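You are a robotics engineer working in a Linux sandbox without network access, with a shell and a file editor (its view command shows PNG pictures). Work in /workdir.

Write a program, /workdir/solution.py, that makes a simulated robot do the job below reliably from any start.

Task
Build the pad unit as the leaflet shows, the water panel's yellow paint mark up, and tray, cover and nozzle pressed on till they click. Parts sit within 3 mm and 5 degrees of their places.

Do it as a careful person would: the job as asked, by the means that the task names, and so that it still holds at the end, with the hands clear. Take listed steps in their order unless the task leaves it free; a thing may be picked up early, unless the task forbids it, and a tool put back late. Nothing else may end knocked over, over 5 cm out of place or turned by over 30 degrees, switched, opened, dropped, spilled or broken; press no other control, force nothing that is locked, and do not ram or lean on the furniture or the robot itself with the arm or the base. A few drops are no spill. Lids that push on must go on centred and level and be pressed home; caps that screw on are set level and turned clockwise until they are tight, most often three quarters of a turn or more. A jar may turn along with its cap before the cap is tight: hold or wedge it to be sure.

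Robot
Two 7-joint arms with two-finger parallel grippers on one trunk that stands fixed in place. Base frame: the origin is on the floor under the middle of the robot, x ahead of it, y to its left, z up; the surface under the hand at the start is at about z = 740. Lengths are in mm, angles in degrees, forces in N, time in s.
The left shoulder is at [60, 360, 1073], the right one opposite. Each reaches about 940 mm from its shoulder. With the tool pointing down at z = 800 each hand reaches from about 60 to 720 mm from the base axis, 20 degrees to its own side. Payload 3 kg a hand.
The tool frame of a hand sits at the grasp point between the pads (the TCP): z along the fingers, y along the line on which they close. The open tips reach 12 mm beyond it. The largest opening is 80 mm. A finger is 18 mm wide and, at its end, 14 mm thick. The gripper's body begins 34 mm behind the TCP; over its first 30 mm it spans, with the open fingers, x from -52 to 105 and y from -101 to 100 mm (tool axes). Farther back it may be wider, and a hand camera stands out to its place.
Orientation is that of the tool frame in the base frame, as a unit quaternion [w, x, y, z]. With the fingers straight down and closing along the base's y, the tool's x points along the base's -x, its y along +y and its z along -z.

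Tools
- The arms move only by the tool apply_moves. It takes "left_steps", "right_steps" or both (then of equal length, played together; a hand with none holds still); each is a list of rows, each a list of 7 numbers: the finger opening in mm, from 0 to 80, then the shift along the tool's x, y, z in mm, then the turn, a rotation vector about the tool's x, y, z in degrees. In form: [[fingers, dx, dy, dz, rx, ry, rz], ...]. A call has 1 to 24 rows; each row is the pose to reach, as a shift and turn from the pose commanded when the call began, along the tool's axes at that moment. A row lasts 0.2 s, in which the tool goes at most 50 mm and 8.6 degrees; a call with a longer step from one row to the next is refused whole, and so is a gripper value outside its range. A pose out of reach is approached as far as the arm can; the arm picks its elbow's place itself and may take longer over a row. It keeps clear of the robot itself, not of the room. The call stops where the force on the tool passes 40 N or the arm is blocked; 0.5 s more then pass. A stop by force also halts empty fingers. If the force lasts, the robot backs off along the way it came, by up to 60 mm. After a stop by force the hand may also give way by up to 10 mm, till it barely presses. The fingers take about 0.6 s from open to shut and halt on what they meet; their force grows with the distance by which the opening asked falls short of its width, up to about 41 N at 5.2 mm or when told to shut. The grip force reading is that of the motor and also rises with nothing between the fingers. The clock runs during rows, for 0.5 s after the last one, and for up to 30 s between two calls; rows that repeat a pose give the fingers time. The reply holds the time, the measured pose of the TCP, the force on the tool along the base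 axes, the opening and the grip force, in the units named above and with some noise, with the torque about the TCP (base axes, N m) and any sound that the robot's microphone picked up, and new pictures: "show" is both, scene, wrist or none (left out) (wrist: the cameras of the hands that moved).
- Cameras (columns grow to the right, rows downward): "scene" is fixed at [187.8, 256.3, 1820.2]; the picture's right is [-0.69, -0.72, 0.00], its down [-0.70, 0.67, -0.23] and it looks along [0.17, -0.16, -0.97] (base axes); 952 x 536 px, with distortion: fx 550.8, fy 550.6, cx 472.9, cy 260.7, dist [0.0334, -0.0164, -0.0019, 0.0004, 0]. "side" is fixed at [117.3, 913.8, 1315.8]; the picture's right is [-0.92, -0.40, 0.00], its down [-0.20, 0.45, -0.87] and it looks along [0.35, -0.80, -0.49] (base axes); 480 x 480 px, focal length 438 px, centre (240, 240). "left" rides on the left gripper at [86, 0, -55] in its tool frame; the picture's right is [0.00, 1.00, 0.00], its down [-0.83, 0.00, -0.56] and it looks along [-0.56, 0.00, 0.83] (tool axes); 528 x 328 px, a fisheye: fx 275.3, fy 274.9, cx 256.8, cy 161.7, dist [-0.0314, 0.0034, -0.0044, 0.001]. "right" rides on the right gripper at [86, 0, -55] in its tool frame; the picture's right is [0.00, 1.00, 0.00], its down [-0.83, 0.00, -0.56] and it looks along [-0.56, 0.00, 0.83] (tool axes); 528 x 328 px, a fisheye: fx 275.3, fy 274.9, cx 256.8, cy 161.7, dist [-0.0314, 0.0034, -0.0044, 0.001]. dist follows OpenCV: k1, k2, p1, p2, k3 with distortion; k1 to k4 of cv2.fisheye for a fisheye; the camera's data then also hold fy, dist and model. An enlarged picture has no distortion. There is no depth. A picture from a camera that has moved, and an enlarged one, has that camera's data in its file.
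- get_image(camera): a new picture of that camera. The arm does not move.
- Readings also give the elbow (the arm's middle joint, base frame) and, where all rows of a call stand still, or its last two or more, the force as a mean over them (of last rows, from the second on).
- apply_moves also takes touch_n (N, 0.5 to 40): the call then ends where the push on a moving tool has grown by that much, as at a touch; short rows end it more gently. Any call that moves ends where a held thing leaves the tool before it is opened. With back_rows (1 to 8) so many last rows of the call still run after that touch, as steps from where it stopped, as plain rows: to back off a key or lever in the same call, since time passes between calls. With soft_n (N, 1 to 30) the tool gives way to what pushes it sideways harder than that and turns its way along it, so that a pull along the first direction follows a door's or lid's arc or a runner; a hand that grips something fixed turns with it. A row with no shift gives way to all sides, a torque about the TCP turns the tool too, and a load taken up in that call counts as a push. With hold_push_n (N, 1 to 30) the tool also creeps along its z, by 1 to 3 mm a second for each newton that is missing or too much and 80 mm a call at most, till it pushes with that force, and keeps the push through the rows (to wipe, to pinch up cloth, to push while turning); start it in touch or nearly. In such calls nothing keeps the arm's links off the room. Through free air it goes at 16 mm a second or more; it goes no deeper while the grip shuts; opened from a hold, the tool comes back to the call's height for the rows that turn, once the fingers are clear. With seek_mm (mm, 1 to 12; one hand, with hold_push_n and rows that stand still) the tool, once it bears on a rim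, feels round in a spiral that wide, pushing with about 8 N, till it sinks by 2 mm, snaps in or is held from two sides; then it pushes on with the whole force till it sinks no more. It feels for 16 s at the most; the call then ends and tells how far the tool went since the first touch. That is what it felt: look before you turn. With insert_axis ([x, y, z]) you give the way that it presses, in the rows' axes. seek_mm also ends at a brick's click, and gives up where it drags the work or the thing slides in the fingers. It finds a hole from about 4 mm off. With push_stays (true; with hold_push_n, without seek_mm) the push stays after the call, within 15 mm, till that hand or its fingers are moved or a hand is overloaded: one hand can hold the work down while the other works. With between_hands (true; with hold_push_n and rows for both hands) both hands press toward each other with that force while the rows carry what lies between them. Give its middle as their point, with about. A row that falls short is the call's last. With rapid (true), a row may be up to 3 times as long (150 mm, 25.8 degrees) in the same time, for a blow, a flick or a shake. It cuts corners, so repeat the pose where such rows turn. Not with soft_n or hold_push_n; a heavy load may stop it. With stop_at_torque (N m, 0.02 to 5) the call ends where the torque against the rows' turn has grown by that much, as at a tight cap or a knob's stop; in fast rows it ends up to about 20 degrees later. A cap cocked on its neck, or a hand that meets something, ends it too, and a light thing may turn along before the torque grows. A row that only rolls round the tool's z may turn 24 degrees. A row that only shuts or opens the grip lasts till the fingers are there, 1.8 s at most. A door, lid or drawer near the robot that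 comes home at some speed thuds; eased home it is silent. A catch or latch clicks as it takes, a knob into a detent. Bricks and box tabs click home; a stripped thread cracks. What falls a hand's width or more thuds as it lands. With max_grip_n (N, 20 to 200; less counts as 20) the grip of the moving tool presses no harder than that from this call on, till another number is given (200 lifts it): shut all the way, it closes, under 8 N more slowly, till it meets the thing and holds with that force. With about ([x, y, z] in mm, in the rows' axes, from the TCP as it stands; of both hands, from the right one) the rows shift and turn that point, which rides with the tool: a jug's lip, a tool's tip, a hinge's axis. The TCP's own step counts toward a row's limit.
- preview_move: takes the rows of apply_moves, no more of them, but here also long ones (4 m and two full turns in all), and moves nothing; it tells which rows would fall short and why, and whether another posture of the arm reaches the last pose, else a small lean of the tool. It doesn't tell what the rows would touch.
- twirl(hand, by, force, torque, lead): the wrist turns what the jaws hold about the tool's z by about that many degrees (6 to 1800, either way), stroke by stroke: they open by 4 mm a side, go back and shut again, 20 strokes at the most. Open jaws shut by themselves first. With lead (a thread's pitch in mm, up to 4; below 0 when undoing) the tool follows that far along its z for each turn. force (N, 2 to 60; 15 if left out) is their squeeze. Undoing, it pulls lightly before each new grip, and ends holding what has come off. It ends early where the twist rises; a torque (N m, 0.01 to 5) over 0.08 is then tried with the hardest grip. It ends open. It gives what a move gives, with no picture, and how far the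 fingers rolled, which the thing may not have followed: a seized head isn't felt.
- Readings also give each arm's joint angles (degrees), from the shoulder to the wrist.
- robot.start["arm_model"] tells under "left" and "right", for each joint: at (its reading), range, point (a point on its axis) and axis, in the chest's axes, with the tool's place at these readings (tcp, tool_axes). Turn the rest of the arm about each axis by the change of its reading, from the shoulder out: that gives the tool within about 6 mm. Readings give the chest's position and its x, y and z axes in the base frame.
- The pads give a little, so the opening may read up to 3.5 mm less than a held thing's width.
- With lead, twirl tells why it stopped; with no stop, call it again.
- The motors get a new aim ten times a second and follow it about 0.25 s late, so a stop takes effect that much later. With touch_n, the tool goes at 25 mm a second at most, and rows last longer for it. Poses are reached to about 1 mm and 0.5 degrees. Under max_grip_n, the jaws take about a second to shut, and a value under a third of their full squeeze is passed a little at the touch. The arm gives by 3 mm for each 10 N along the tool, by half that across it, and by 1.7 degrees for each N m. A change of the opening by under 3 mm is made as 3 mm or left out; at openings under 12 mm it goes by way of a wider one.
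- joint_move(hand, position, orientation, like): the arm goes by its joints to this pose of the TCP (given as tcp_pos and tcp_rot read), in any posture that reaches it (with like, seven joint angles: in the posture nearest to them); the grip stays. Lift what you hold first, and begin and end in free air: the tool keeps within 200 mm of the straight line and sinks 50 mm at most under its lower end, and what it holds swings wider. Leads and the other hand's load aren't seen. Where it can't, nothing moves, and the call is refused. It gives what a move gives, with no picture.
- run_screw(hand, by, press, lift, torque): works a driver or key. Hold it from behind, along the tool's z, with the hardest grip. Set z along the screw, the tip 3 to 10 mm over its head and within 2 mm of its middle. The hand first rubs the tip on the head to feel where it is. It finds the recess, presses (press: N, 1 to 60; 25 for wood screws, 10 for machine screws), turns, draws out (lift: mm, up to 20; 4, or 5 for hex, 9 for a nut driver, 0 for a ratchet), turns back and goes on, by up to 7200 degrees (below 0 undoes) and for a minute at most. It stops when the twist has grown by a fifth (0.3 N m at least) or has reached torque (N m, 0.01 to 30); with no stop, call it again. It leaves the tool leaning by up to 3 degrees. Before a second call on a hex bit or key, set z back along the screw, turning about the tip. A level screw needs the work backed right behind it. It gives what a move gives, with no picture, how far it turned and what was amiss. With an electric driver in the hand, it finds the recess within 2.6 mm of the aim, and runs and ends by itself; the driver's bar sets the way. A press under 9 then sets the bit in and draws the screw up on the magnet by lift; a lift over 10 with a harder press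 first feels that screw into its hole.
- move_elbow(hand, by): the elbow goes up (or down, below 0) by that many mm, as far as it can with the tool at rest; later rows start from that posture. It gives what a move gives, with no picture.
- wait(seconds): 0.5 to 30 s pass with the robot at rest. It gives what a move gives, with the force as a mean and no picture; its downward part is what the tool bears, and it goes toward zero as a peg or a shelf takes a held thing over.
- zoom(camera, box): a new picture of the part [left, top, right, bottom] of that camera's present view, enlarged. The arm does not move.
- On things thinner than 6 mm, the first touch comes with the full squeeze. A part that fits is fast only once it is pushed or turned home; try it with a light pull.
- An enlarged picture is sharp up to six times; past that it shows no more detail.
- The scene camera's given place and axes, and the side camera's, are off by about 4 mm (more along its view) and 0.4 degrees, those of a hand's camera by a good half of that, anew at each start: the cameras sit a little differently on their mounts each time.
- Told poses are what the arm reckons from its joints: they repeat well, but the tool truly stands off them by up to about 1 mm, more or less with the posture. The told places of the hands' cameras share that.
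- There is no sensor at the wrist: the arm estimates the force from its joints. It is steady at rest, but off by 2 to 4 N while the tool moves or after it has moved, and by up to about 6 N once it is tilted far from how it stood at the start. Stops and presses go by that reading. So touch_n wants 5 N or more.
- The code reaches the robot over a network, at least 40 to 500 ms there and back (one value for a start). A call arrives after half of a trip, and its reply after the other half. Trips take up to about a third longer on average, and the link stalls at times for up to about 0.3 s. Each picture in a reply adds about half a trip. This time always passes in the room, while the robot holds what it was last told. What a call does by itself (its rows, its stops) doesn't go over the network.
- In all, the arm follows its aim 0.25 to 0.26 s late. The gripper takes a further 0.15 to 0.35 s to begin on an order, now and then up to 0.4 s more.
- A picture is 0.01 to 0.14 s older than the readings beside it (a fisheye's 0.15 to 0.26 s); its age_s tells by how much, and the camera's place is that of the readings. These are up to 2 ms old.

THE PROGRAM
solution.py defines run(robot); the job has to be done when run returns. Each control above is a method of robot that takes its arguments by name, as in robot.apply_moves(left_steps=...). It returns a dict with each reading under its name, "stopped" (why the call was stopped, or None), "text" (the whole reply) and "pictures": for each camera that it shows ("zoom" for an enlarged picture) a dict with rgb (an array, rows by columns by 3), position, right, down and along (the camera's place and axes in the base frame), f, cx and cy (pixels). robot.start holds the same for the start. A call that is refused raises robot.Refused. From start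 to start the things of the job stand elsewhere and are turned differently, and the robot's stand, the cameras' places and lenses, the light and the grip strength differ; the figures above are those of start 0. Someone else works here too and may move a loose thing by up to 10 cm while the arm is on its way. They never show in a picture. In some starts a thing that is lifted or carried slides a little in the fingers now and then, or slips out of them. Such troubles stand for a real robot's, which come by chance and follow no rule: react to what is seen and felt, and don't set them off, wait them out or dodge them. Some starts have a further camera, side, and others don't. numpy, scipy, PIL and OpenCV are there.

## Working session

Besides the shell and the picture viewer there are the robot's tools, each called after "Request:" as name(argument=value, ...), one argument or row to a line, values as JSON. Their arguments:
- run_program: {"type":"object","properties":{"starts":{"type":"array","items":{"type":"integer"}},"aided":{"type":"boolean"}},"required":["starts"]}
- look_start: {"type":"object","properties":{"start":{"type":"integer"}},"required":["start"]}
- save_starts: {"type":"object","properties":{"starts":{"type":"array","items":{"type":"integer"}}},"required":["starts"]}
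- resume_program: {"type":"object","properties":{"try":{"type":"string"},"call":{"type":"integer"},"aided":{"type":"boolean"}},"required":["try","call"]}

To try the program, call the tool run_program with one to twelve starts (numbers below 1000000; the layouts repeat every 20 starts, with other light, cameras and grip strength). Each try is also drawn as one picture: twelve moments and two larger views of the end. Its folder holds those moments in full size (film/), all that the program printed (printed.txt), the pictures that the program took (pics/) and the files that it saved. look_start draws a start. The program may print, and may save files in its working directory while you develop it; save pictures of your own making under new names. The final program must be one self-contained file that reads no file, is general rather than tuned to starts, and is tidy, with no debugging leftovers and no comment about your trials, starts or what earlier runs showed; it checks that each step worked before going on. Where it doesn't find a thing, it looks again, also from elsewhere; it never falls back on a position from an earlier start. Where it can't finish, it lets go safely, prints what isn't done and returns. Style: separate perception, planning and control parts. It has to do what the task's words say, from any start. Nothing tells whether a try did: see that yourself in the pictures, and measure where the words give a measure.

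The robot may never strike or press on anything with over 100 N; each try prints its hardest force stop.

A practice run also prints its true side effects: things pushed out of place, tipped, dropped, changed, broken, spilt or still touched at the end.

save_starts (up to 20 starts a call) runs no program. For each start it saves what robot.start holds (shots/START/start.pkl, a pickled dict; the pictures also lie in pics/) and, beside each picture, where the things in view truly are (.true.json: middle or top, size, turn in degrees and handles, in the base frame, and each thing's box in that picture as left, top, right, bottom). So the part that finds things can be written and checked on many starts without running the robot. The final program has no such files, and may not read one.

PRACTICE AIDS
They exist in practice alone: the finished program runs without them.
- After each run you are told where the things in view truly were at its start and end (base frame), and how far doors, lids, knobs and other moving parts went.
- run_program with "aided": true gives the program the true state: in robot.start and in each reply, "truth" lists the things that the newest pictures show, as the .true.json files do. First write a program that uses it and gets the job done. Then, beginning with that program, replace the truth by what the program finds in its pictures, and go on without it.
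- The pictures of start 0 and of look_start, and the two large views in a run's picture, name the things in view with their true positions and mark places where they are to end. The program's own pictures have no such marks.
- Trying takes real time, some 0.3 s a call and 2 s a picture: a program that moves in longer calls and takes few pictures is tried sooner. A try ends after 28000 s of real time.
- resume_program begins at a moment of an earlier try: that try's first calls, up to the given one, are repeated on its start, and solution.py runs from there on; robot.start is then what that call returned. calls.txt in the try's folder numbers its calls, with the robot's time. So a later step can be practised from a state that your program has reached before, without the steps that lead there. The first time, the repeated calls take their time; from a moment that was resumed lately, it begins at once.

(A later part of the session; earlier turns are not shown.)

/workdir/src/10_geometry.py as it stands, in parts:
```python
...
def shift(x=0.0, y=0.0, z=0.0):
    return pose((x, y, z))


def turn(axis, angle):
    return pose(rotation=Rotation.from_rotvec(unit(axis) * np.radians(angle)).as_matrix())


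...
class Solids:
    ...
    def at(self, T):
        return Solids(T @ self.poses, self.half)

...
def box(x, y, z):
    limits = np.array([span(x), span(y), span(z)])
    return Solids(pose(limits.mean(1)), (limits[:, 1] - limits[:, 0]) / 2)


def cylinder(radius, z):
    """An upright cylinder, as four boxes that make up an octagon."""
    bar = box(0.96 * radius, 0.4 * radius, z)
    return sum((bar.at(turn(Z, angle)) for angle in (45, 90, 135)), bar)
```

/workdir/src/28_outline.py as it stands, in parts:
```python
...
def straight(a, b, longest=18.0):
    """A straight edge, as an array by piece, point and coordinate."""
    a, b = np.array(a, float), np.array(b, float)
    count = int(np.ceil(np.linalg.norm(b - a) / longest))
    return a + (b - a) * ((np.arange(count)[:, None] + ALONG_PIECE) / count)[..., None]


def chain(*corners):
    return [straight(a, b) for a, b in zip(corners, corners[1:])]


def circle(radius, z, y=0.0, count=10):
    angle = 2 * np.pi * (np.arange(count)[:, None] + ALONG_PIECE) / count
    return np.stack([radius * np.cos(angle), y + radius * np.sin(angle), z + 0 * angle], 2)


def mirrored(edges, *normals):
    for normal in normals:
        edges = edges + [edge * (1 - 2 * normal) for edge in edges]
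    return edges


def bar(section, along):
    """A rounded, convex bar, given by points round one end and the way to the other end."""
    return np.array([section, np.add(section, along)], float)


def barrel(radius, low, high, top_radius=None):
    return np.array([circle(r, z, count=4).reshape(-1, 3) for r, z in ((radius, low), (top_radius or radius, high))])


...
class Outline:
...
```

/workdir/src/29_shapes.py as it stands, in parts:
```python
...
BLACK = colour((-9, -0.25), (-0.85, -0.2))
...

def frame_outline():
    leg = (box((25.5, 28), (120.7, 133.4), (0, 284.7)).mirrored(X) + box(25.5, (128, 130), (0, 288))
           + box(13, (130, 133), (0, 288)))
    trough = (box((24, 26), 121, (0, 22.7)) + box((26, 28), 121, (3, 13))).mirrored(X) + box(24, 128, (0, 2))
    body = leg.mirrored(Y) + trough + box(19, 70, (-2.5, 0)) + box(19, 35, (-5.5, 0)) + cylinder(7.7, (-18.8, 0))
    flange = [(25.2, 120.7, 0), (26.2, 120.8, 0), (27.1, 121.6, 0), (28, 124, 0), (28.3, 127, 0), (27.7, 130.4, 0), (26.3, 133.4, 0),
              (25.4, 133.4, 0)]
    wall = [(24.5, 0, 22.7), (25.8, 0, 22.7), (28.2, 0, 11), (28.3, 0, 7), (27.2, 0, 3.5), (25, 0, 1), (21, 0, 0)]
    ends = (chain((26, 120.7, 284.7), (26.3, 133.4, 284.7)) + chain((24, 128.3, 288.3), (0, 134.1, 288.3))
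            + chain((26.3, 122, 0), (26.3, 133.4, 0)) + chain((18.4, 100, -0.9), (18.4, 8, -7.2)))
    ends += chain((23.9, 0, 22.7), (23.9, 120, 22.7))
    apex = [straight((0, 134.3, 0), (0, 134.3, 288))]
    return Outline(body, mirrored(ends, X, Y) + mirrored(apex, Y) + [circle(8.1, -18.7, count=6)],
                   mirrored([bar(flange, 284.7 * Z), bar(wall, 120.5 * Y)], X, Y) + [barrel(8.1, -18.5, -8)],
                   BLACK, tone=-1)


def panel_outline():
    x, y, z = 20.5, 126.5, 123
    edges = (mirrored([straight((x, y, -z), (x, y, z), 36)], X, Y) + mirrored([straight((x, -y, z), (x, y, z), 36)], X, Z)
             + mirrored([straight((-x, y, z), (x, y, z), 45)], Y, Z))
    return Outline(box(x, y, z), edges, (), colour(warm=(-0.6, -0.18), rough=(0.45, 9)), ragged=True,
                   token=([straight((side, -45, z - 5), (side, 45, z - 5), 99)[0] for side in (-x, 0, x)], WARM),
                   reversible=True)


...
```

View /workdir/v/m.png

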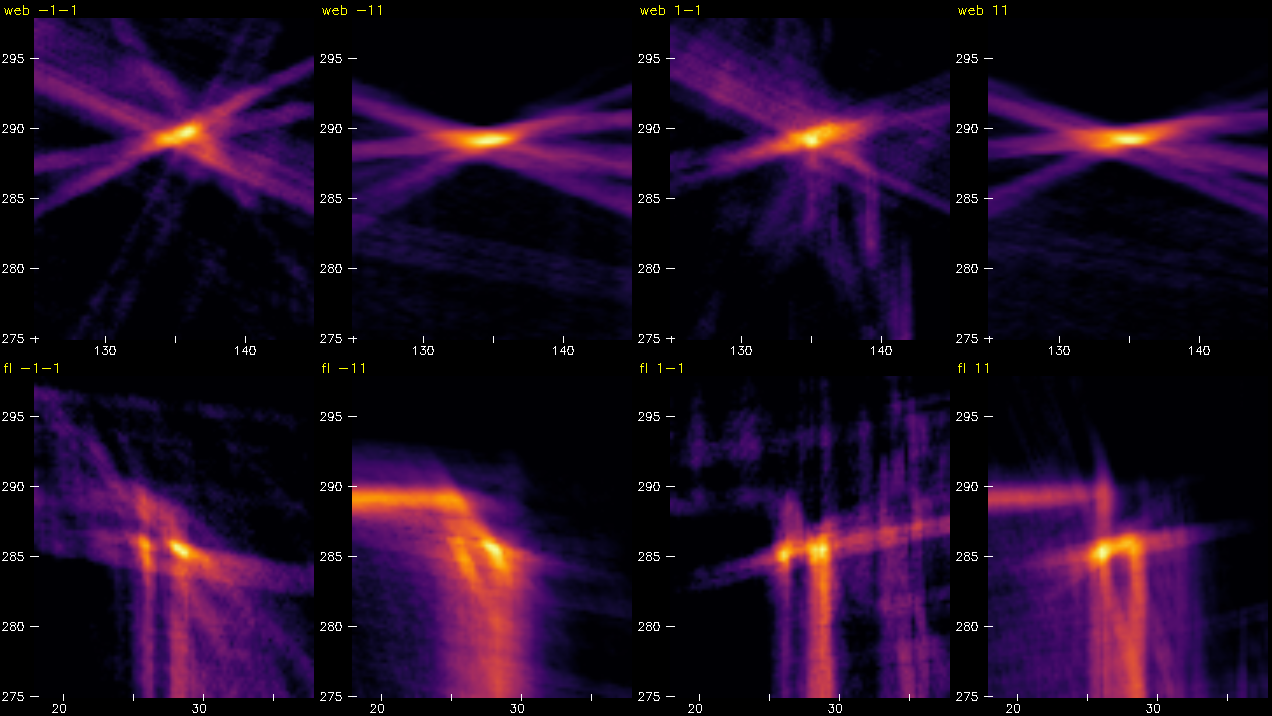

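```bash
cd /workdir && export OMP_NUM_THREADS=1 && cp -r src /tmp/src_bak_ctx5 && python - <<'E'
s=open('src/29_shapes.py').read()
a=s.index('def frame_outline'); b=s.index('def panel_outline')
new='''def frame_outline():
    web = box((0, 26.4), 1.1, (-1, 289.3)).at(shift(y=135.1) @ turn(Z, -12.4))
    leg = web + box((26, 28.5), (122, 134.3), (-1, 285.5)) + box((24.3, 26), (122, 124), (0, 230))
    trough = box((23.5, 25.8), 122, (-1, 22)) + box((25.8, 28.4), 122, (1, 13))
    ribs = box(23.5, (38.4, 41.2), (0, 16.7)) + box(23.5, (93.3, 96), (0, 16.7))
    floor = box(24, 129, (-1, 1)) + box(19, 70, (-3.5, 0)) + box(19, 35, (-6, 0)) + cylinder(7.7, (-19.7, 0))
    body = leg.mirrored(X, Y) + trough.mirrored(X) + ribs.mirrored(Y) + floor
    flange = np.array([(24.3, 122, 0), (26, 122, 0), (27.4, 122.2, 0), (28.3, 123.5, 0), (28.6, 127, 0), (28.5, 131, 0),
                       (28.1, 133, 0), (26.7, 134.5, 0), (26, 134.4, 0)])
    bars = [bar(flange, 230 * Z), bar(flange[1:] + 240 * Z, 45.5 * Z),
            bar([(26, 122, 285.4), (28.4, 122, 285.4), (27.2, 122, 275)], 12 * Y),
            bar([(0, 134, 289.3), (0, 136.1, 289.3), (0, 135, 280)], (25.5, -5.6, 0)),
            bar([(23.5, 0, 22), (25.8, 0, 21.8), (28.6, 0, 11), (28.7, 0, 4), (28, 0, 1), (26.5, 0, -0.8), (21, 0, -1)], 121.5 * Y)]
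    rims = [straight((-22, y, 16.7), (22, y, 16.7)) for y in (38.4, 41.2, 93.3, 96)]
    ridges = [straight((0, y, 0), (0, y, 289), 30) for y in (133.9, 136.2)]
    ends = chain((26.5, 123, -0.9), (26.5, 134, -0.9)) + chain((18.4, 100, -1.5), (18.4, 8, -7.8))
    return Outline(body, mirrored(ends, X, Y) + mirrored(rims + ridges, Y) + [circle(8.1, -19.6, count=6)],
                   mirrored(bars, X, Y) + [barrel(8.1, -19.3, -8)], BLACK, tone=-1)


'''
open('src/29_shapes.py','w').write(s[:a]+new+s[b:])
E
ls runs; for r in 021_start24 021_start27 022_start20 022_start23 022_start26 023_start20; do echo == $r; grep -E '^ *[0-9]+ +[0-9]+ #.* frame ' runs/$r/log.txt | grep -v panel | grep -v tray| cut -c1-170 | head -30; done
```

```text
002_start7
003_start7
004_start7
005_start7
006_start7
007_start7
008_start7
009_start7
010_start7
011_start7
012_start7
013_start7
014_start7
015_start7
016_start7
017_start0
017_start8
018_start0
018_start1
018_start14
018_start2
018_start4
018_start8
019_start7
020_start20
020_start21
020_start22
020_start23
020_start24
020_start25
020_start26
020_start27
020_start28
020_start29
021_start20
021_start24
021_start27
022_start20
022_start23
022_start26
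023_start20
== 021_start24
 12    10 #3 identify s frame 0.75(0.75, 0.74, 37) d4.0/0.4 T-B[-16.5   9.5  -1.1] y-90.0 t90
 21    10 #16 track s frame 0.75(0.76, 0.75, 37) d0.6/0.2 T-B[ 1.2 -0.9 -2.5] y-90.0 t90
121   143 #35 track s frame 0.77(0.77, 0.77, 37) d2.0/0.2 T-B[ 1.6  0.6 -2.1] y-90.0 t90
130   151 #40 track l frame 0.68(0.75, 0.61, 19) d2.3/0.2 T-B[-0.7  0.7 -1.7] y-90.0 t90
143   169 #41 track l frame 0.83(0.84, 0.82, 7) d1.1/0.1 T-B[ 0.4  0.7 -1.8] y-90.0 t90
152   182 #42 track l frame 0.89(0.9, 0.89, 8) d2.6/0.9 T-B[ 2.2  0.9 -0.2] y-90.0 t90
158   190 #43 track l frame 0.86(0.86, 0.86, 9) d1.3/1.4 T-B[ 3.2  0.7 -5.5] y-91.0 t0; base 0.00 d0.0/0.0 T-B[ 0.7 -0.6 -0.4] y-90.0 t0
158   190 #44 track l frame 0.86(0.86, 0.86, 9) d1.3/1.4 T-B[ 3.2  0.7 -5.5] y-91.0 t0
166   197 #45 track lrrr frame 0.75(0.79, 0.71, 33) d11.4/1.3 T-B[-0.5  0.2  2.8] y-91.0 t1; base 0.68(0.7, 0.66, 40) d0.3/0.1 T-B[ 0.4 -0.4 -0.4] y-90.0 t0
176   206 #46 track lrrr frame 0.79(0.8, 0.79, 41) d0.6/0.1 T-B[-1.2 -0.   2.7] y-90.0 t0; base 0.69(0.72, 0.67, 33) d0.1/0.1 T-B[ 0.5 -0.3 -0.4] y-90.0 t0
190   220 #47 track lrrr frame 0.77(0.78, 0.75, 44) d0.9/0.2 T-B[-1.   0.1  3.1] y-90.0 t0; base 0.77(0.78, 0.76, 26) d0.4/0.1 T-B[ 0.9 -0.3 -0.4] y-90.0 t0
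200   228 #48 track lrrr frame 0.76(0.78, 0.74, 43) d0.7/0.2 T-B[-0.4 -0.6  2.4] y-90.0 t0; base 0.72(0.75, 0.68, 30) d0.4/0.1 T-B[ 0.3 -0.3 -0.4] y-90.0 t0
211   242 #49 track lrrr frame 0.74(0.75, 0.74, 46) d1.7/0.9 T-B[-1.3  0.3  3.2] y-90.0 t1; base 0.65(0.75, 0.56, 41) d0.3/0.1 T-B[ 0.5 -0.2  0.6] y-90.0 t0
220   249 #50 track lllrrr frame 0.75(0.76, 0.74, 66) d0.8/0.8 T-B[-1.3  0.4  2.8] y-90.0 t0; base 0.63(0.71, 0.56, 58) d0.5/0.0 T-B[-0.  -0.2 -0.4] y-90.0 t0
== 021_start27
 12    10 #3 identify s frame 0.76(0.8, 0.73, 35) d3.2/0.1 T-B[ 0.2  2.7 -0.8] y-90.0 t90
 20    10 #13 track s frame 0.76(0.79, 0.74, 35) d0.3/0.1 T-B[ 1.1 -2.3 -2.1] y-90.0 t90
 37    41 #21 track s frame 0.77(0.8, 0.74, 35) d0.2/0.1 T-B[ 1.1 -2.3 -2. ] y-90.0 t90
118   155 #36 track s frame 0.77(0.8, 0.74, 35) d0.5/0.1 T-B[ 1.5 -0.7 -1.6] y-90.0 t90
127   164 #41 track l frame 0.74(0.8, 0.68, 19) d1.6/0.2 T-B[ 1.2  1.  -1.2] y-90.0 t90
140   183 #42 track l frame 0.88(0.89, 0.88, 7) d1.8/0.1 T-B[ 2.8  0.7 -1.2] y-90.0 t90
149   198 #43 track l frame 0.89(0.89, 0.9, 7) d2.8/1.6 T-B[ 2.4  0.3 -1.8] y-90.0 t90
155   207 #44 track l frame 0.86(0.86, 0.86, 8) d3.5/1.1 T-B[0.6 0.5 5. ] y-90.0 t1; base 0.00 d0.0/0.0 T-B[ 0.7 -0.8 -0.4] y-90.0 t0
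155   207 #45 track l frame 0.86(0.86, 0.86, 8) d3.5/1.1 T-B[0.6 0.5 5. ] y-90.0 t1
164   217 #46 track lrrr frame 0.73(0.75, 0.72, 19) d1.5/0.2 T-B[-0.7 -0.   2.9] y-90.0 t1; base 0.63(0.66, 0.59, 46) d0.8/0.1 T-B[ 0.3 -0.1 -0.5] y-90.0 t0
171   223 #47 track lrrr frame 0.78(0.8, 0.77, 30) d0.6/0.2 T-B[-0.6 -0.2  2.8] y-90.0 t0; base 0.70(0.71, 0.68, 36) d0.2/0.0 T-B[ 0.4 -0.1 -0.5] y-90.0 t0
185   239 #48 track lrrr frame 0.79(0.8, 0.78, 32) d0.2/0.1 T-B[-0.9  0.1  3. ] y-90.0 t0; base 0.75(0.75, 0.74, 30) d0.3/0.1 T-B[ 0.7 -0.  -0.4] y-90.0 t0
196   254 #49 track lrrr frame 0.75(0.76, 0.74, 33) d1.1/1.1 T-B[-2.7  0.6  3.7] y-90.0 t0; base 0.69(0.75, 0.63, 42) d0.1/0.0 T-B[ 0.8  0.  -0.4] y-90.0 t0
205   261 #50 track lllrrr frame 0.70(0.74, 0.66, 50) d0.3/0.2 T-B[-2.2  0.6  3. ] y-90.0 t0; base 0.62(0.71, 0.53, 58) d0.2/0.1 T-B[ 0.9 -0.1 -0.5] y-90.0 t0
== 022_start20
 11    10 #3 identify s frame 0.77/35 d6.4/1.3 T-B[-1.3 -0.5 -0.8] y-90.0 t90
 19    10 #13 follow[0.77, 0.77, 0.76] s frame 0.77/35 d0.1/0.0 T-B[ 0.1 -1.2 -2.6] y-90.0 t90
 80    93 #31 follow[0.84, 0.83, 0.84] s frame 0.84/35 d0.2/0.0 T-B[ 0.2 -0.6 -1.4] y-90.0 t90
 89   102 #36 follow[0.7, 0.7, 0.69] r frame 0.70/17 d0.3/0.0 T-B[ 0.1  0.9 -1.3] y-90.0 t90
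 94   110 #37 follow[0.47, 0.62, 0.6] r frame 0.62/7 d4.5/0.3 T-B[ 4.6  1.1 -1.3] y-90.0 t90
 99   116 #38 follow[0.68, 0.69, 0.69] r frame 0.68/17 d3.4/0.2 T-B[ 1.3  0.9 -1.3] y-90.0 t90
104   124 #39 follow[0.6, 0.62, 0.63] r frame 0.60/7 d0.7/0.2 T-B[ 2.   1.1 -1.3] y-90.0 t90
110   135 #40 follow[0.81, 0.81, 0.81] r frame 0.81/8 d1.1/0.5 T-B[ 2.4  0.7 -0.6] y-91.0 t90
116   143 #41 follow[0.88, 0.89, 0.9] r frame 0.88/8 d2.1/0.7 T-B[0.5 0.7 2.1] y-89.0 t1; base 0.00/ d0.0/0.0 T-B[ 1.4 -1.1 -0.4] y-90.0 t0
126   149 #42 follow[0.65, 0.67, 0.66] lllrsss frame 0.65/77 d2.3/0.9 T-B[1.2 0.5 4.7] y-89.0 t1; base 0.67/59 d0.3/0.1 T-B[ 1.2 -0.9 -0.5] y-90.0 t0
135   154 #43 follow[0.61, 0.61, 0.62] lllrsss frame 0.61/81 d1.6/0.1 T-B[ 0.9 -0.2  4.8] y-90.0 t0; base 0.70/55 d1.1/0.1 T-B[ 0.6  0.1 -0.5] y-90.0 t0
144   159 #44 follow[0.63, 0.63, 0.63] lllrsss frame 0.63/78 d0.2/0.1 T-B[ 0.8 -0.1  4.9] y-90.0 t0; base 0.70/56 d0.2/0.1 T-B[ 0.4 -0.  -0.5] y-90.0 t0
155   176 #45 follow[0.67, 0.71, 0.72] lllrsss frame 0.72/84 d1.5/0.2 T-B[ 0.6 -0.3  4.2] y-90.0 t0; base 0.77/62 d0.3/0.0 T-B[ 0.3  0.7 -0.5] y-90.0 t0
163   186 #46 follow[0.75, 0.75, 0.75] lllrs frame 0.75/68 d1.9/0.1 T-B[ 1.3 -0.7  2.5] y-90.0 t0; base 0.58/63 d1.0/0.0 T-B[ 1.2  0.3 -0.5] y-90.0 t0
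173   193 #47 follow[0.69, 0.7, 0.68] lllrrrs frame 0.69/85 d0.5/0.2 T-B[ 0.8 -0.4  1.3] y-90.0 t0; base 0.64/78 d0.3/0.1 T-B[ 0.9  0.4 -0.5] y-90.0 t0
== 022_start23
 11     8 #3 identify s frame 0.73/61 d6.7/0.2 T-B[ 5.8  5.9 -1.2] y-90.0 t90
 21     8 #17 follow[0.72, 0.74, 0.74] s frame 0.72/61 d0.1/0.0 T-B[-0.7 -0.3 -1.8] y-90.0 t90
 77    89 #32 follow[0.74, 0.74, 0.73] s frame 0.74/61 d0.3/0.1 T-B[ 0.1  1.3 -1.3] y-90.0 t90
 86    97 #37 follow[0.81, 0.81, 0.82] r frame 0.81/17 d1.6/0.4 T-B[ 0.9  1.2 -2. ] y-90.0 t90
 91   105 #38 follow[0.48, 0.7, 0.73] r frame 0.70/7 d4.3/0.2 T-B[ 5.1  1.  -2. ] y-90.0 t90
 96   111 #39 follow[0.75, 0.74, 0.76] r frame 0.75/18 d3.3/0.1 T-B[ 1.8  1.3 -2. ] y-90.0 t90
101   120 #40 follow[0.0, 0.75, 0.73] r frame 0.75/7 d5.2/0.0 T-B[ 7.   0.9 -2. ] y-90.0 t90
106   126 #41 follow[0.72, 0.75, 0.74] r frame 0.72/18 d4.2/0.0 T-B[ 2.9  1.  -2. ] y-90.0 t90
111   134 #42 follow[0.62, 0.82, 0.8] r frame 0.82/7 d3.7/0.0 T-B[ 6.6  1.1 -2. ] y-90.0 t90
117   143 #43 follow[0.81, 0.81, 0.88] r frame 0.88/7 d4.6/0.8 T-B[10.5  0.9  0.2] y-90.0 t90
124   152 #44 follow[0.87, 0.87, 0.88] r frame 0.87/7 d3.3/0.5 T-B[-2.4  2.2 12.7] y-89.0 t1; base 0.00/ d0.0/0.0 T-B[-0.1 -0.6 -0.7] y-90.0 t0
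133   158 #45 follow[0.6, 0.69, 0.62] lllrss frame 0.69/69 d9.9/1.3 T-B[ 0.7 -0.3  4.2] y-89.0 t1; base 0.67/46 d1.6/0.1 T-B[ 0.8  0.7 -0.6] y-90.0 t0
142   164 #46 follow[0.68, 0.64, 0.62] lllrsss frame 0.68/74 d0.9/0.3 T-B[-0.7 -0.4  3.6] y-90.0 t0; base 0.66/57 d0.4/0.1 T-B[ 0.5  0.5 -0.5] y-90.0 t0
153   181 #47 follow[0.55, 0.54, 0.61] lllrsss frame 0.61/78 d1.1/0.1 T-B[-0.7 -0.9  3.8] y-90.0 t0; base 0.68/58 d0.8/0.0 T-B[ 0.2  0.8 -0.5] y-90.0 t0
163   191 #48 follow[0.71, 0.72, 0.71] lllrsss frame 0.71/79 d1.4/0.4 T-B[-0.5 -1.1  3.2] y-90.0 t0; base 0.60/80 d0.3/0.0 T-B[ 0.3 -0.  -0.4] y-90.0 t0
175   199 #49 follow[0.68, 0.69, 0.7] lllrrrsss frame 0.68/95 d0.1/0.2 T-B[ 0.  -1.1  2.1] y-90.0 t0; base 0.59/101 d0.1/0.0 T-B[ 0.4 -0.1 -0.4] y-90.0 t0
== 022_start26
 11     9 #3 identify s frame 0.89/45 d7.7/0.1 T-B[ 2.1 11.6 -1.1] y-90.0 t90
 19     9 #13 follow[0.88, 0.88, 0.88] s frame 0.88/45 d0.2/0.0 T-B[ 0.7  0.3 -2.6] y-90.0 t90
 69    73 #27 follow[0.89, 0.89, 0.89] s frame 0.89/45 d0.2/0.0 T-B[ 1.4  1.2 -1.8] y-90.0 t90
 79    83 #32 follow[0.64, 0.64, 0.64] r frame 0.64/18 d0.7/0.1 T-B[ 1.   1.  -1.9] y-90.0 t90
 84    92 #33 follow[0.46, 0.63, 0.62] r frame 0.63/7 d5.4/0.2 T-B[ 6.4  1.3 -1.9] y-90.0 t90
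 89    98 #34 follow[0.62, 0.65, 0.68] r frame 0.68/17 d6.0/0.1 T-B[ 0.4  1.1 -1.9] y-90.0 t90
 94   106 #35 follow[0.0, 0.66, 0.66] r frame 0.66/7 d4.9/0.1 T-B[ 5.3  1.3 -2. ] y-90.0 t90
 99   112 #36 follow[0.67, 0.68, 0.65] r frame 0.67/17 d3.8/0.2 T-B[ 1.6  1.5 -2. ] y-90.0 t90
104   120 #37 follow[0.0, 0.58, 0.62] r frame 0.58/7 d3.5/0.1 T-B[ 5.   1.2 -2. ] y-90.0 t90
110   129 #38 follow[0.77, 0.78, 0.79] r frame 0.77/7 d0.9/1.3 T-B[6.1 1.5 0.2] y-90.0 t90
117   138 #39 follow[0.85, 0.86, 0.89] r frame 0.85/7 d3.4/1.2 T-B[0.5 1.3 1.7] y-89.0 t1; base 0.00/ d0.0/0.0 T-B[ 1.1 -0.8 -0.3] y-90.0 t0
125   144 #40 follow[0.67, 0.67, 0.66] lllrs frame 0.67/60 d3.2/1.4 T-B[1.6 1.2 4.2] y-89.0 t1; base 0.74/34 d0.6/0.1 T-B[ 1.6 -1.  -0.3] y-90.0 t0
133   149 #41 follow[0.48, 0.52, 0.65] lllrss frame 0.65/67 d2.9/0.7 T-B[ 1.8 -1.1  5.1] y-90.0 t0; base 0.67/44 d0.3/0.0 T-B[ 1.5 -0.7 -0.4] y-90.0 t0
140   153 #42 follow[0.53, 0.63, 0.63] lllrs frame 0.63/62 d1.6/0.5 T-B[ 2.3 -1.6  2.8] y-90.0 t1; base 0.69/36 d0.2/0.0 T-B[ 1.5 -0.6 -0.3] y-90.0 t0
147   157 #43 follow[0.62, 0.66, 0.66] lllrs frame 0.66/58 d1.9/0.5 T-B[ 1.5 -0.4  5. ] y-90.0 t0; base 0.71/36 d0.1/0.0 T-B[ 1.4 -0.6 -0.3] y-90.0 t0
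150   162 #44 follow[0.81, 0.83, 0.9] r frame 0.90/8 d4.3/0.5 T-B[ 1.4 -0.2  9. ] y-90.0 t0; base 0.00/ d0.0/0.0 T-B[ 1.4 -0.6 -0.3] y-90.0 t0
160   167 #45 follow[0.63, 0.67, 0.64] lllrsss frame 0.63/76 d4.7/0.6 T-B[ 1.5 -0.4  4.9] y-90.0 t0; base 0.72/62 d1.0/0.1 T-B[ 1.2  0.3 -0.3] y-90.0 t0
169   173 #46 follow[0.66, 0.64, 0.69] lllrsss frame 0.66/79 d0.3/0.1 T-B[ 1.  -0.4  3.6] y-90.0 t0; base 0.66/65 d0.2/0.0 T-B[ 1.1  0.4 -0.3] y-90.0 t0
180   190 #47 follow[0.71, 0.71, 0.71] lllrsss frame 0.71/82 d0.7/0.0 T-B[ 1.1 -0.3  4.9] y-90.0 t0; base 0.80/72 d0.1/0.1 T-B[ 1.   0.4 -0.3] y-90.0 t0
190   200 #48 follow[0.71, 0.71, 0.71] lllrsss frame 0.71/85 d1.2/0.3 T-B[ 1.3 -0.2  3.8] y-90.0 t0; base 0.67/89 d0.4/0.1 T-B[ 1.2  0.3 -0.3] y-90.0 t0
202   208 #49 follow[0.66, 0.68, 0.69] lllrrrsss frame 0.66/101 d0.4/0.1 T-B[ 0.3 -0.4  3.1] y-90.0 t0; base 0.61/105 d0.3/0.0 T-B[ 1.   0.1 -0.4] y-90.0 t0
315   358 #67 follow[0.0, 0.0, 0.0] lls frame 0.43/16 d3.0/0.0 T-B[ 1.5 -1.9 -1.1] y-90.0 t0; base 0.52/31 d0.5/0.0 T-B[ 1.5 -0.1 -0.5] y-90.0 t0
== 023_start20
 11     9 #3 identify s frame 0.75/35 d3.7/0.5 T-B[-1.7 -0.7 -0.8] y-90.0 t90
 19     9 #13 follow[0.77, 0.76, 0.77] s frame 0.77/35 d0.1/0.0 T-B[ 0.5 -0.9 -2.5] y-90.0 t90
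 45    59 #21 follow[0.77, 0.77, 0.77] s frame 0.77/35 d0.2/0.0 T-B[ 0.7  0.2 -2.1] y-90.0 t90
 92   118 #35 follow[0.81, 0.81, 0.75] s frame 0.81/35 d0.1/0.1 T-B[ 0.7  0.3 -1.5] y-90.0 t90
101   128 #40 follow[0.74, 0.71, 0.71] r frame 0.74/18 d0.8/0.1 T-B[ 0.3  1.2 -1.3] y-90.0 t90
106   136 #41 follow[0.44, 0.65, 0.64] r frame 0.65/7 d4.5/0.3 T-B[ 4.7  1.6 -1.3] y-90.0 t90
111   143 #42 follow[0.7, 0.67, 0.71] r frame 0.70/18 d2.9/0.2 T-B[ 1.8  1.1 -1.3] y-90.0 t90
116   151 #43 follow[0.7, 0.7, 0.73] r frame 0.70/7 d0.6/0.3 T-B[ 2.2  1.4 -1.3] y-90.0 t90
122   160 #44 follow[0.9, 0.9, 0.89] r frame 0.90/7 d1.9/0.6 T-B[ 3.1  2.  -0.2] y-90.0 t90
128   169 #45 follow[0.9, 0.9, 0.91] r frame 0.90/7 d1.6/0.6 T-B[-0.5  0.9  3.3] y-90.0 t1; base 0.00/ d0.0/0.0 T-B[ 1.3 -0.3 -0.6] y-90.0 t0
138   175 #46 follow[0.68, 0.66, 0.65] lllrsss frame 0.68/76 d2.3/0.9 T-B[1.1 1.7 5.8] y-90.0 t1; base 0.66/58 d0.7/0.0 T-B[ 0.7 -0.8 -0.6] y-90.0 t0
147   181 #47 follow[0.55, 0.55, 0.56] lllrsss frame 0.55/80 d0.5/0.1 T-B[1.1 1.6 5.8] y-90.0 t0; base 0.66/56 d0.2/0.0 T-B[ 0.9 -0.9 -0.6] y-90.0 t0
158   199 #48 follow[0.5, 0.53, 0.54] lllrsss frame 0.50/80 d1.2/0.3 T-B[0.8 1.2 5.4] y-90.0 t1; base 0.77/60 d0.5/0.0 T-B[ 0.6 -0.4 -0.6] y-90.0 t0
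162   207 #49 follow[0.89, 0.9, 0.9] r frame 0.89/7 d0.7/0.4 T-B[0.9 0.9 5.6] y-90.0 t0; base 0.00/ d0.0/0.0 T-B[ 0.6 -0.4 -0.6] y-90.0 t0
171   211 #50 follow[0.6, 0.62, 0.59] lllrsss frame 0.60/76 d0.9/0.3 T-B[0.7 1.4 6.3] y-90.0 t0; base 0.72/55 d0.3/0.1 T-B[ 0.4 -0.6 -0.6] y-90.0 t0
180   217 #51 follow[0.6, 0.59, 0.6] lllrsss frame 0.60/81 d0.6/0.2 T-B[0.9 1.6 5.2] y-90.0 t0; base 0.66/58 d0.1/0.0 T-B[ 0.4 -0.8 -0.5] y-90.0 t0
187   235 #52 follow[0.89, 0.9, 0.9] r frame 0.89/7 d0.8/0.3 T-B[0.7 2.  4.7] y-90.0 t0; base 0.00/ d0.0/0.0 T-B[ 0.4 -0.8 -0.5] y-90.0 t0
196   238 #53 follow[0.67, 0.67, 0.68] lllrsss frame 0.67/75 d0.7/0.4 T-B[0.9 2.  5. ] y-90.0 t0; base 0.72/55 d0.3/0.0 T-B[ 0.2 -1.  -0.6] y-90.0 t0
205   244 #54 follow[0.61, 0.61, 0.54] lllrsss frame 0.61/80 d1.0/0.1 T-B[0.9 1.6 5.4] y-90.0 t0; base 0.74/57 d0.6/0.1 T-B[ 0.7 -0.8 -0.6] y-90.0 t0
216   262 #55 follow[0.48, 0.52, 0.54] lllrsss frame 0.52/83 d2.0/0.9 T-B[0.9 0.9 4.8] y-90.0 t1; base 0.78/59 d0.7/0.1 T-B[ 0.  -0.8 -0.5] y-90.0 t0
220   271 #56 follow[0.78, 0.87, 0.88] r frame 0.87/7 d2.9/1.1 T-B[0.  1.9 4.2] y-90.0 t2; base 0.00/ d0.0/0.0 T-B[ 0.  -0.8 -0.5] y-90.0 t0
229   274 #57 follow[0.64, 0.64, 0.71] lllrsss frame 0.71/79 d3.1/0.8 T-B[0.7 0.2 4. ] y-90.0 t2; base 0.76/56 d0.6/0.0 T-B[ 0.6 -0.5 -0.5] y-90.0 t0
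238   280 #58 follow[0.65, 0.65, 0.64] lllrsss frame 0.65/81 d0.9/0.1 T-B[ 1.3 -0.5  3.7] y-90.0 t1; base 0.73/57 d0.4/0.1 T-B[ 0.8 -0.3 -0.5] y-90.0 t0
249   298 #59 follow[0.72, 0.73, 0.74] lllrsss frame 0.72/82 d1.1/0.4 T-B[ 0.9 -1.   4.1] y-90.0 t1; base 0.78/61 d0.3/0.0 T-B[ 0.6 -0.1 -0.5] y-90.0 t0
257   308 #60 follow[0.73, 0.72, 0.72] lllrs frame 0.73/66 d1.4/0.1 T-B[ 0.5 -1.2  6.7] y-90.0 t0; base 0.53/64 d0.9/0.0 T-B[ 0.1 -0.4 -0.5] y-90.0 t0
267   316 #61 follow[0.66, 0.69, 0.68] lllrrrs frame 0.66/78 d1.0/0.1 T-B[ 0.4 -1.1  4.9] y-90.0 t0; base 0.57/80 d0.7/0.1 T-B[ 0.8 -0.5 -0.6] y-90.0 t0
```

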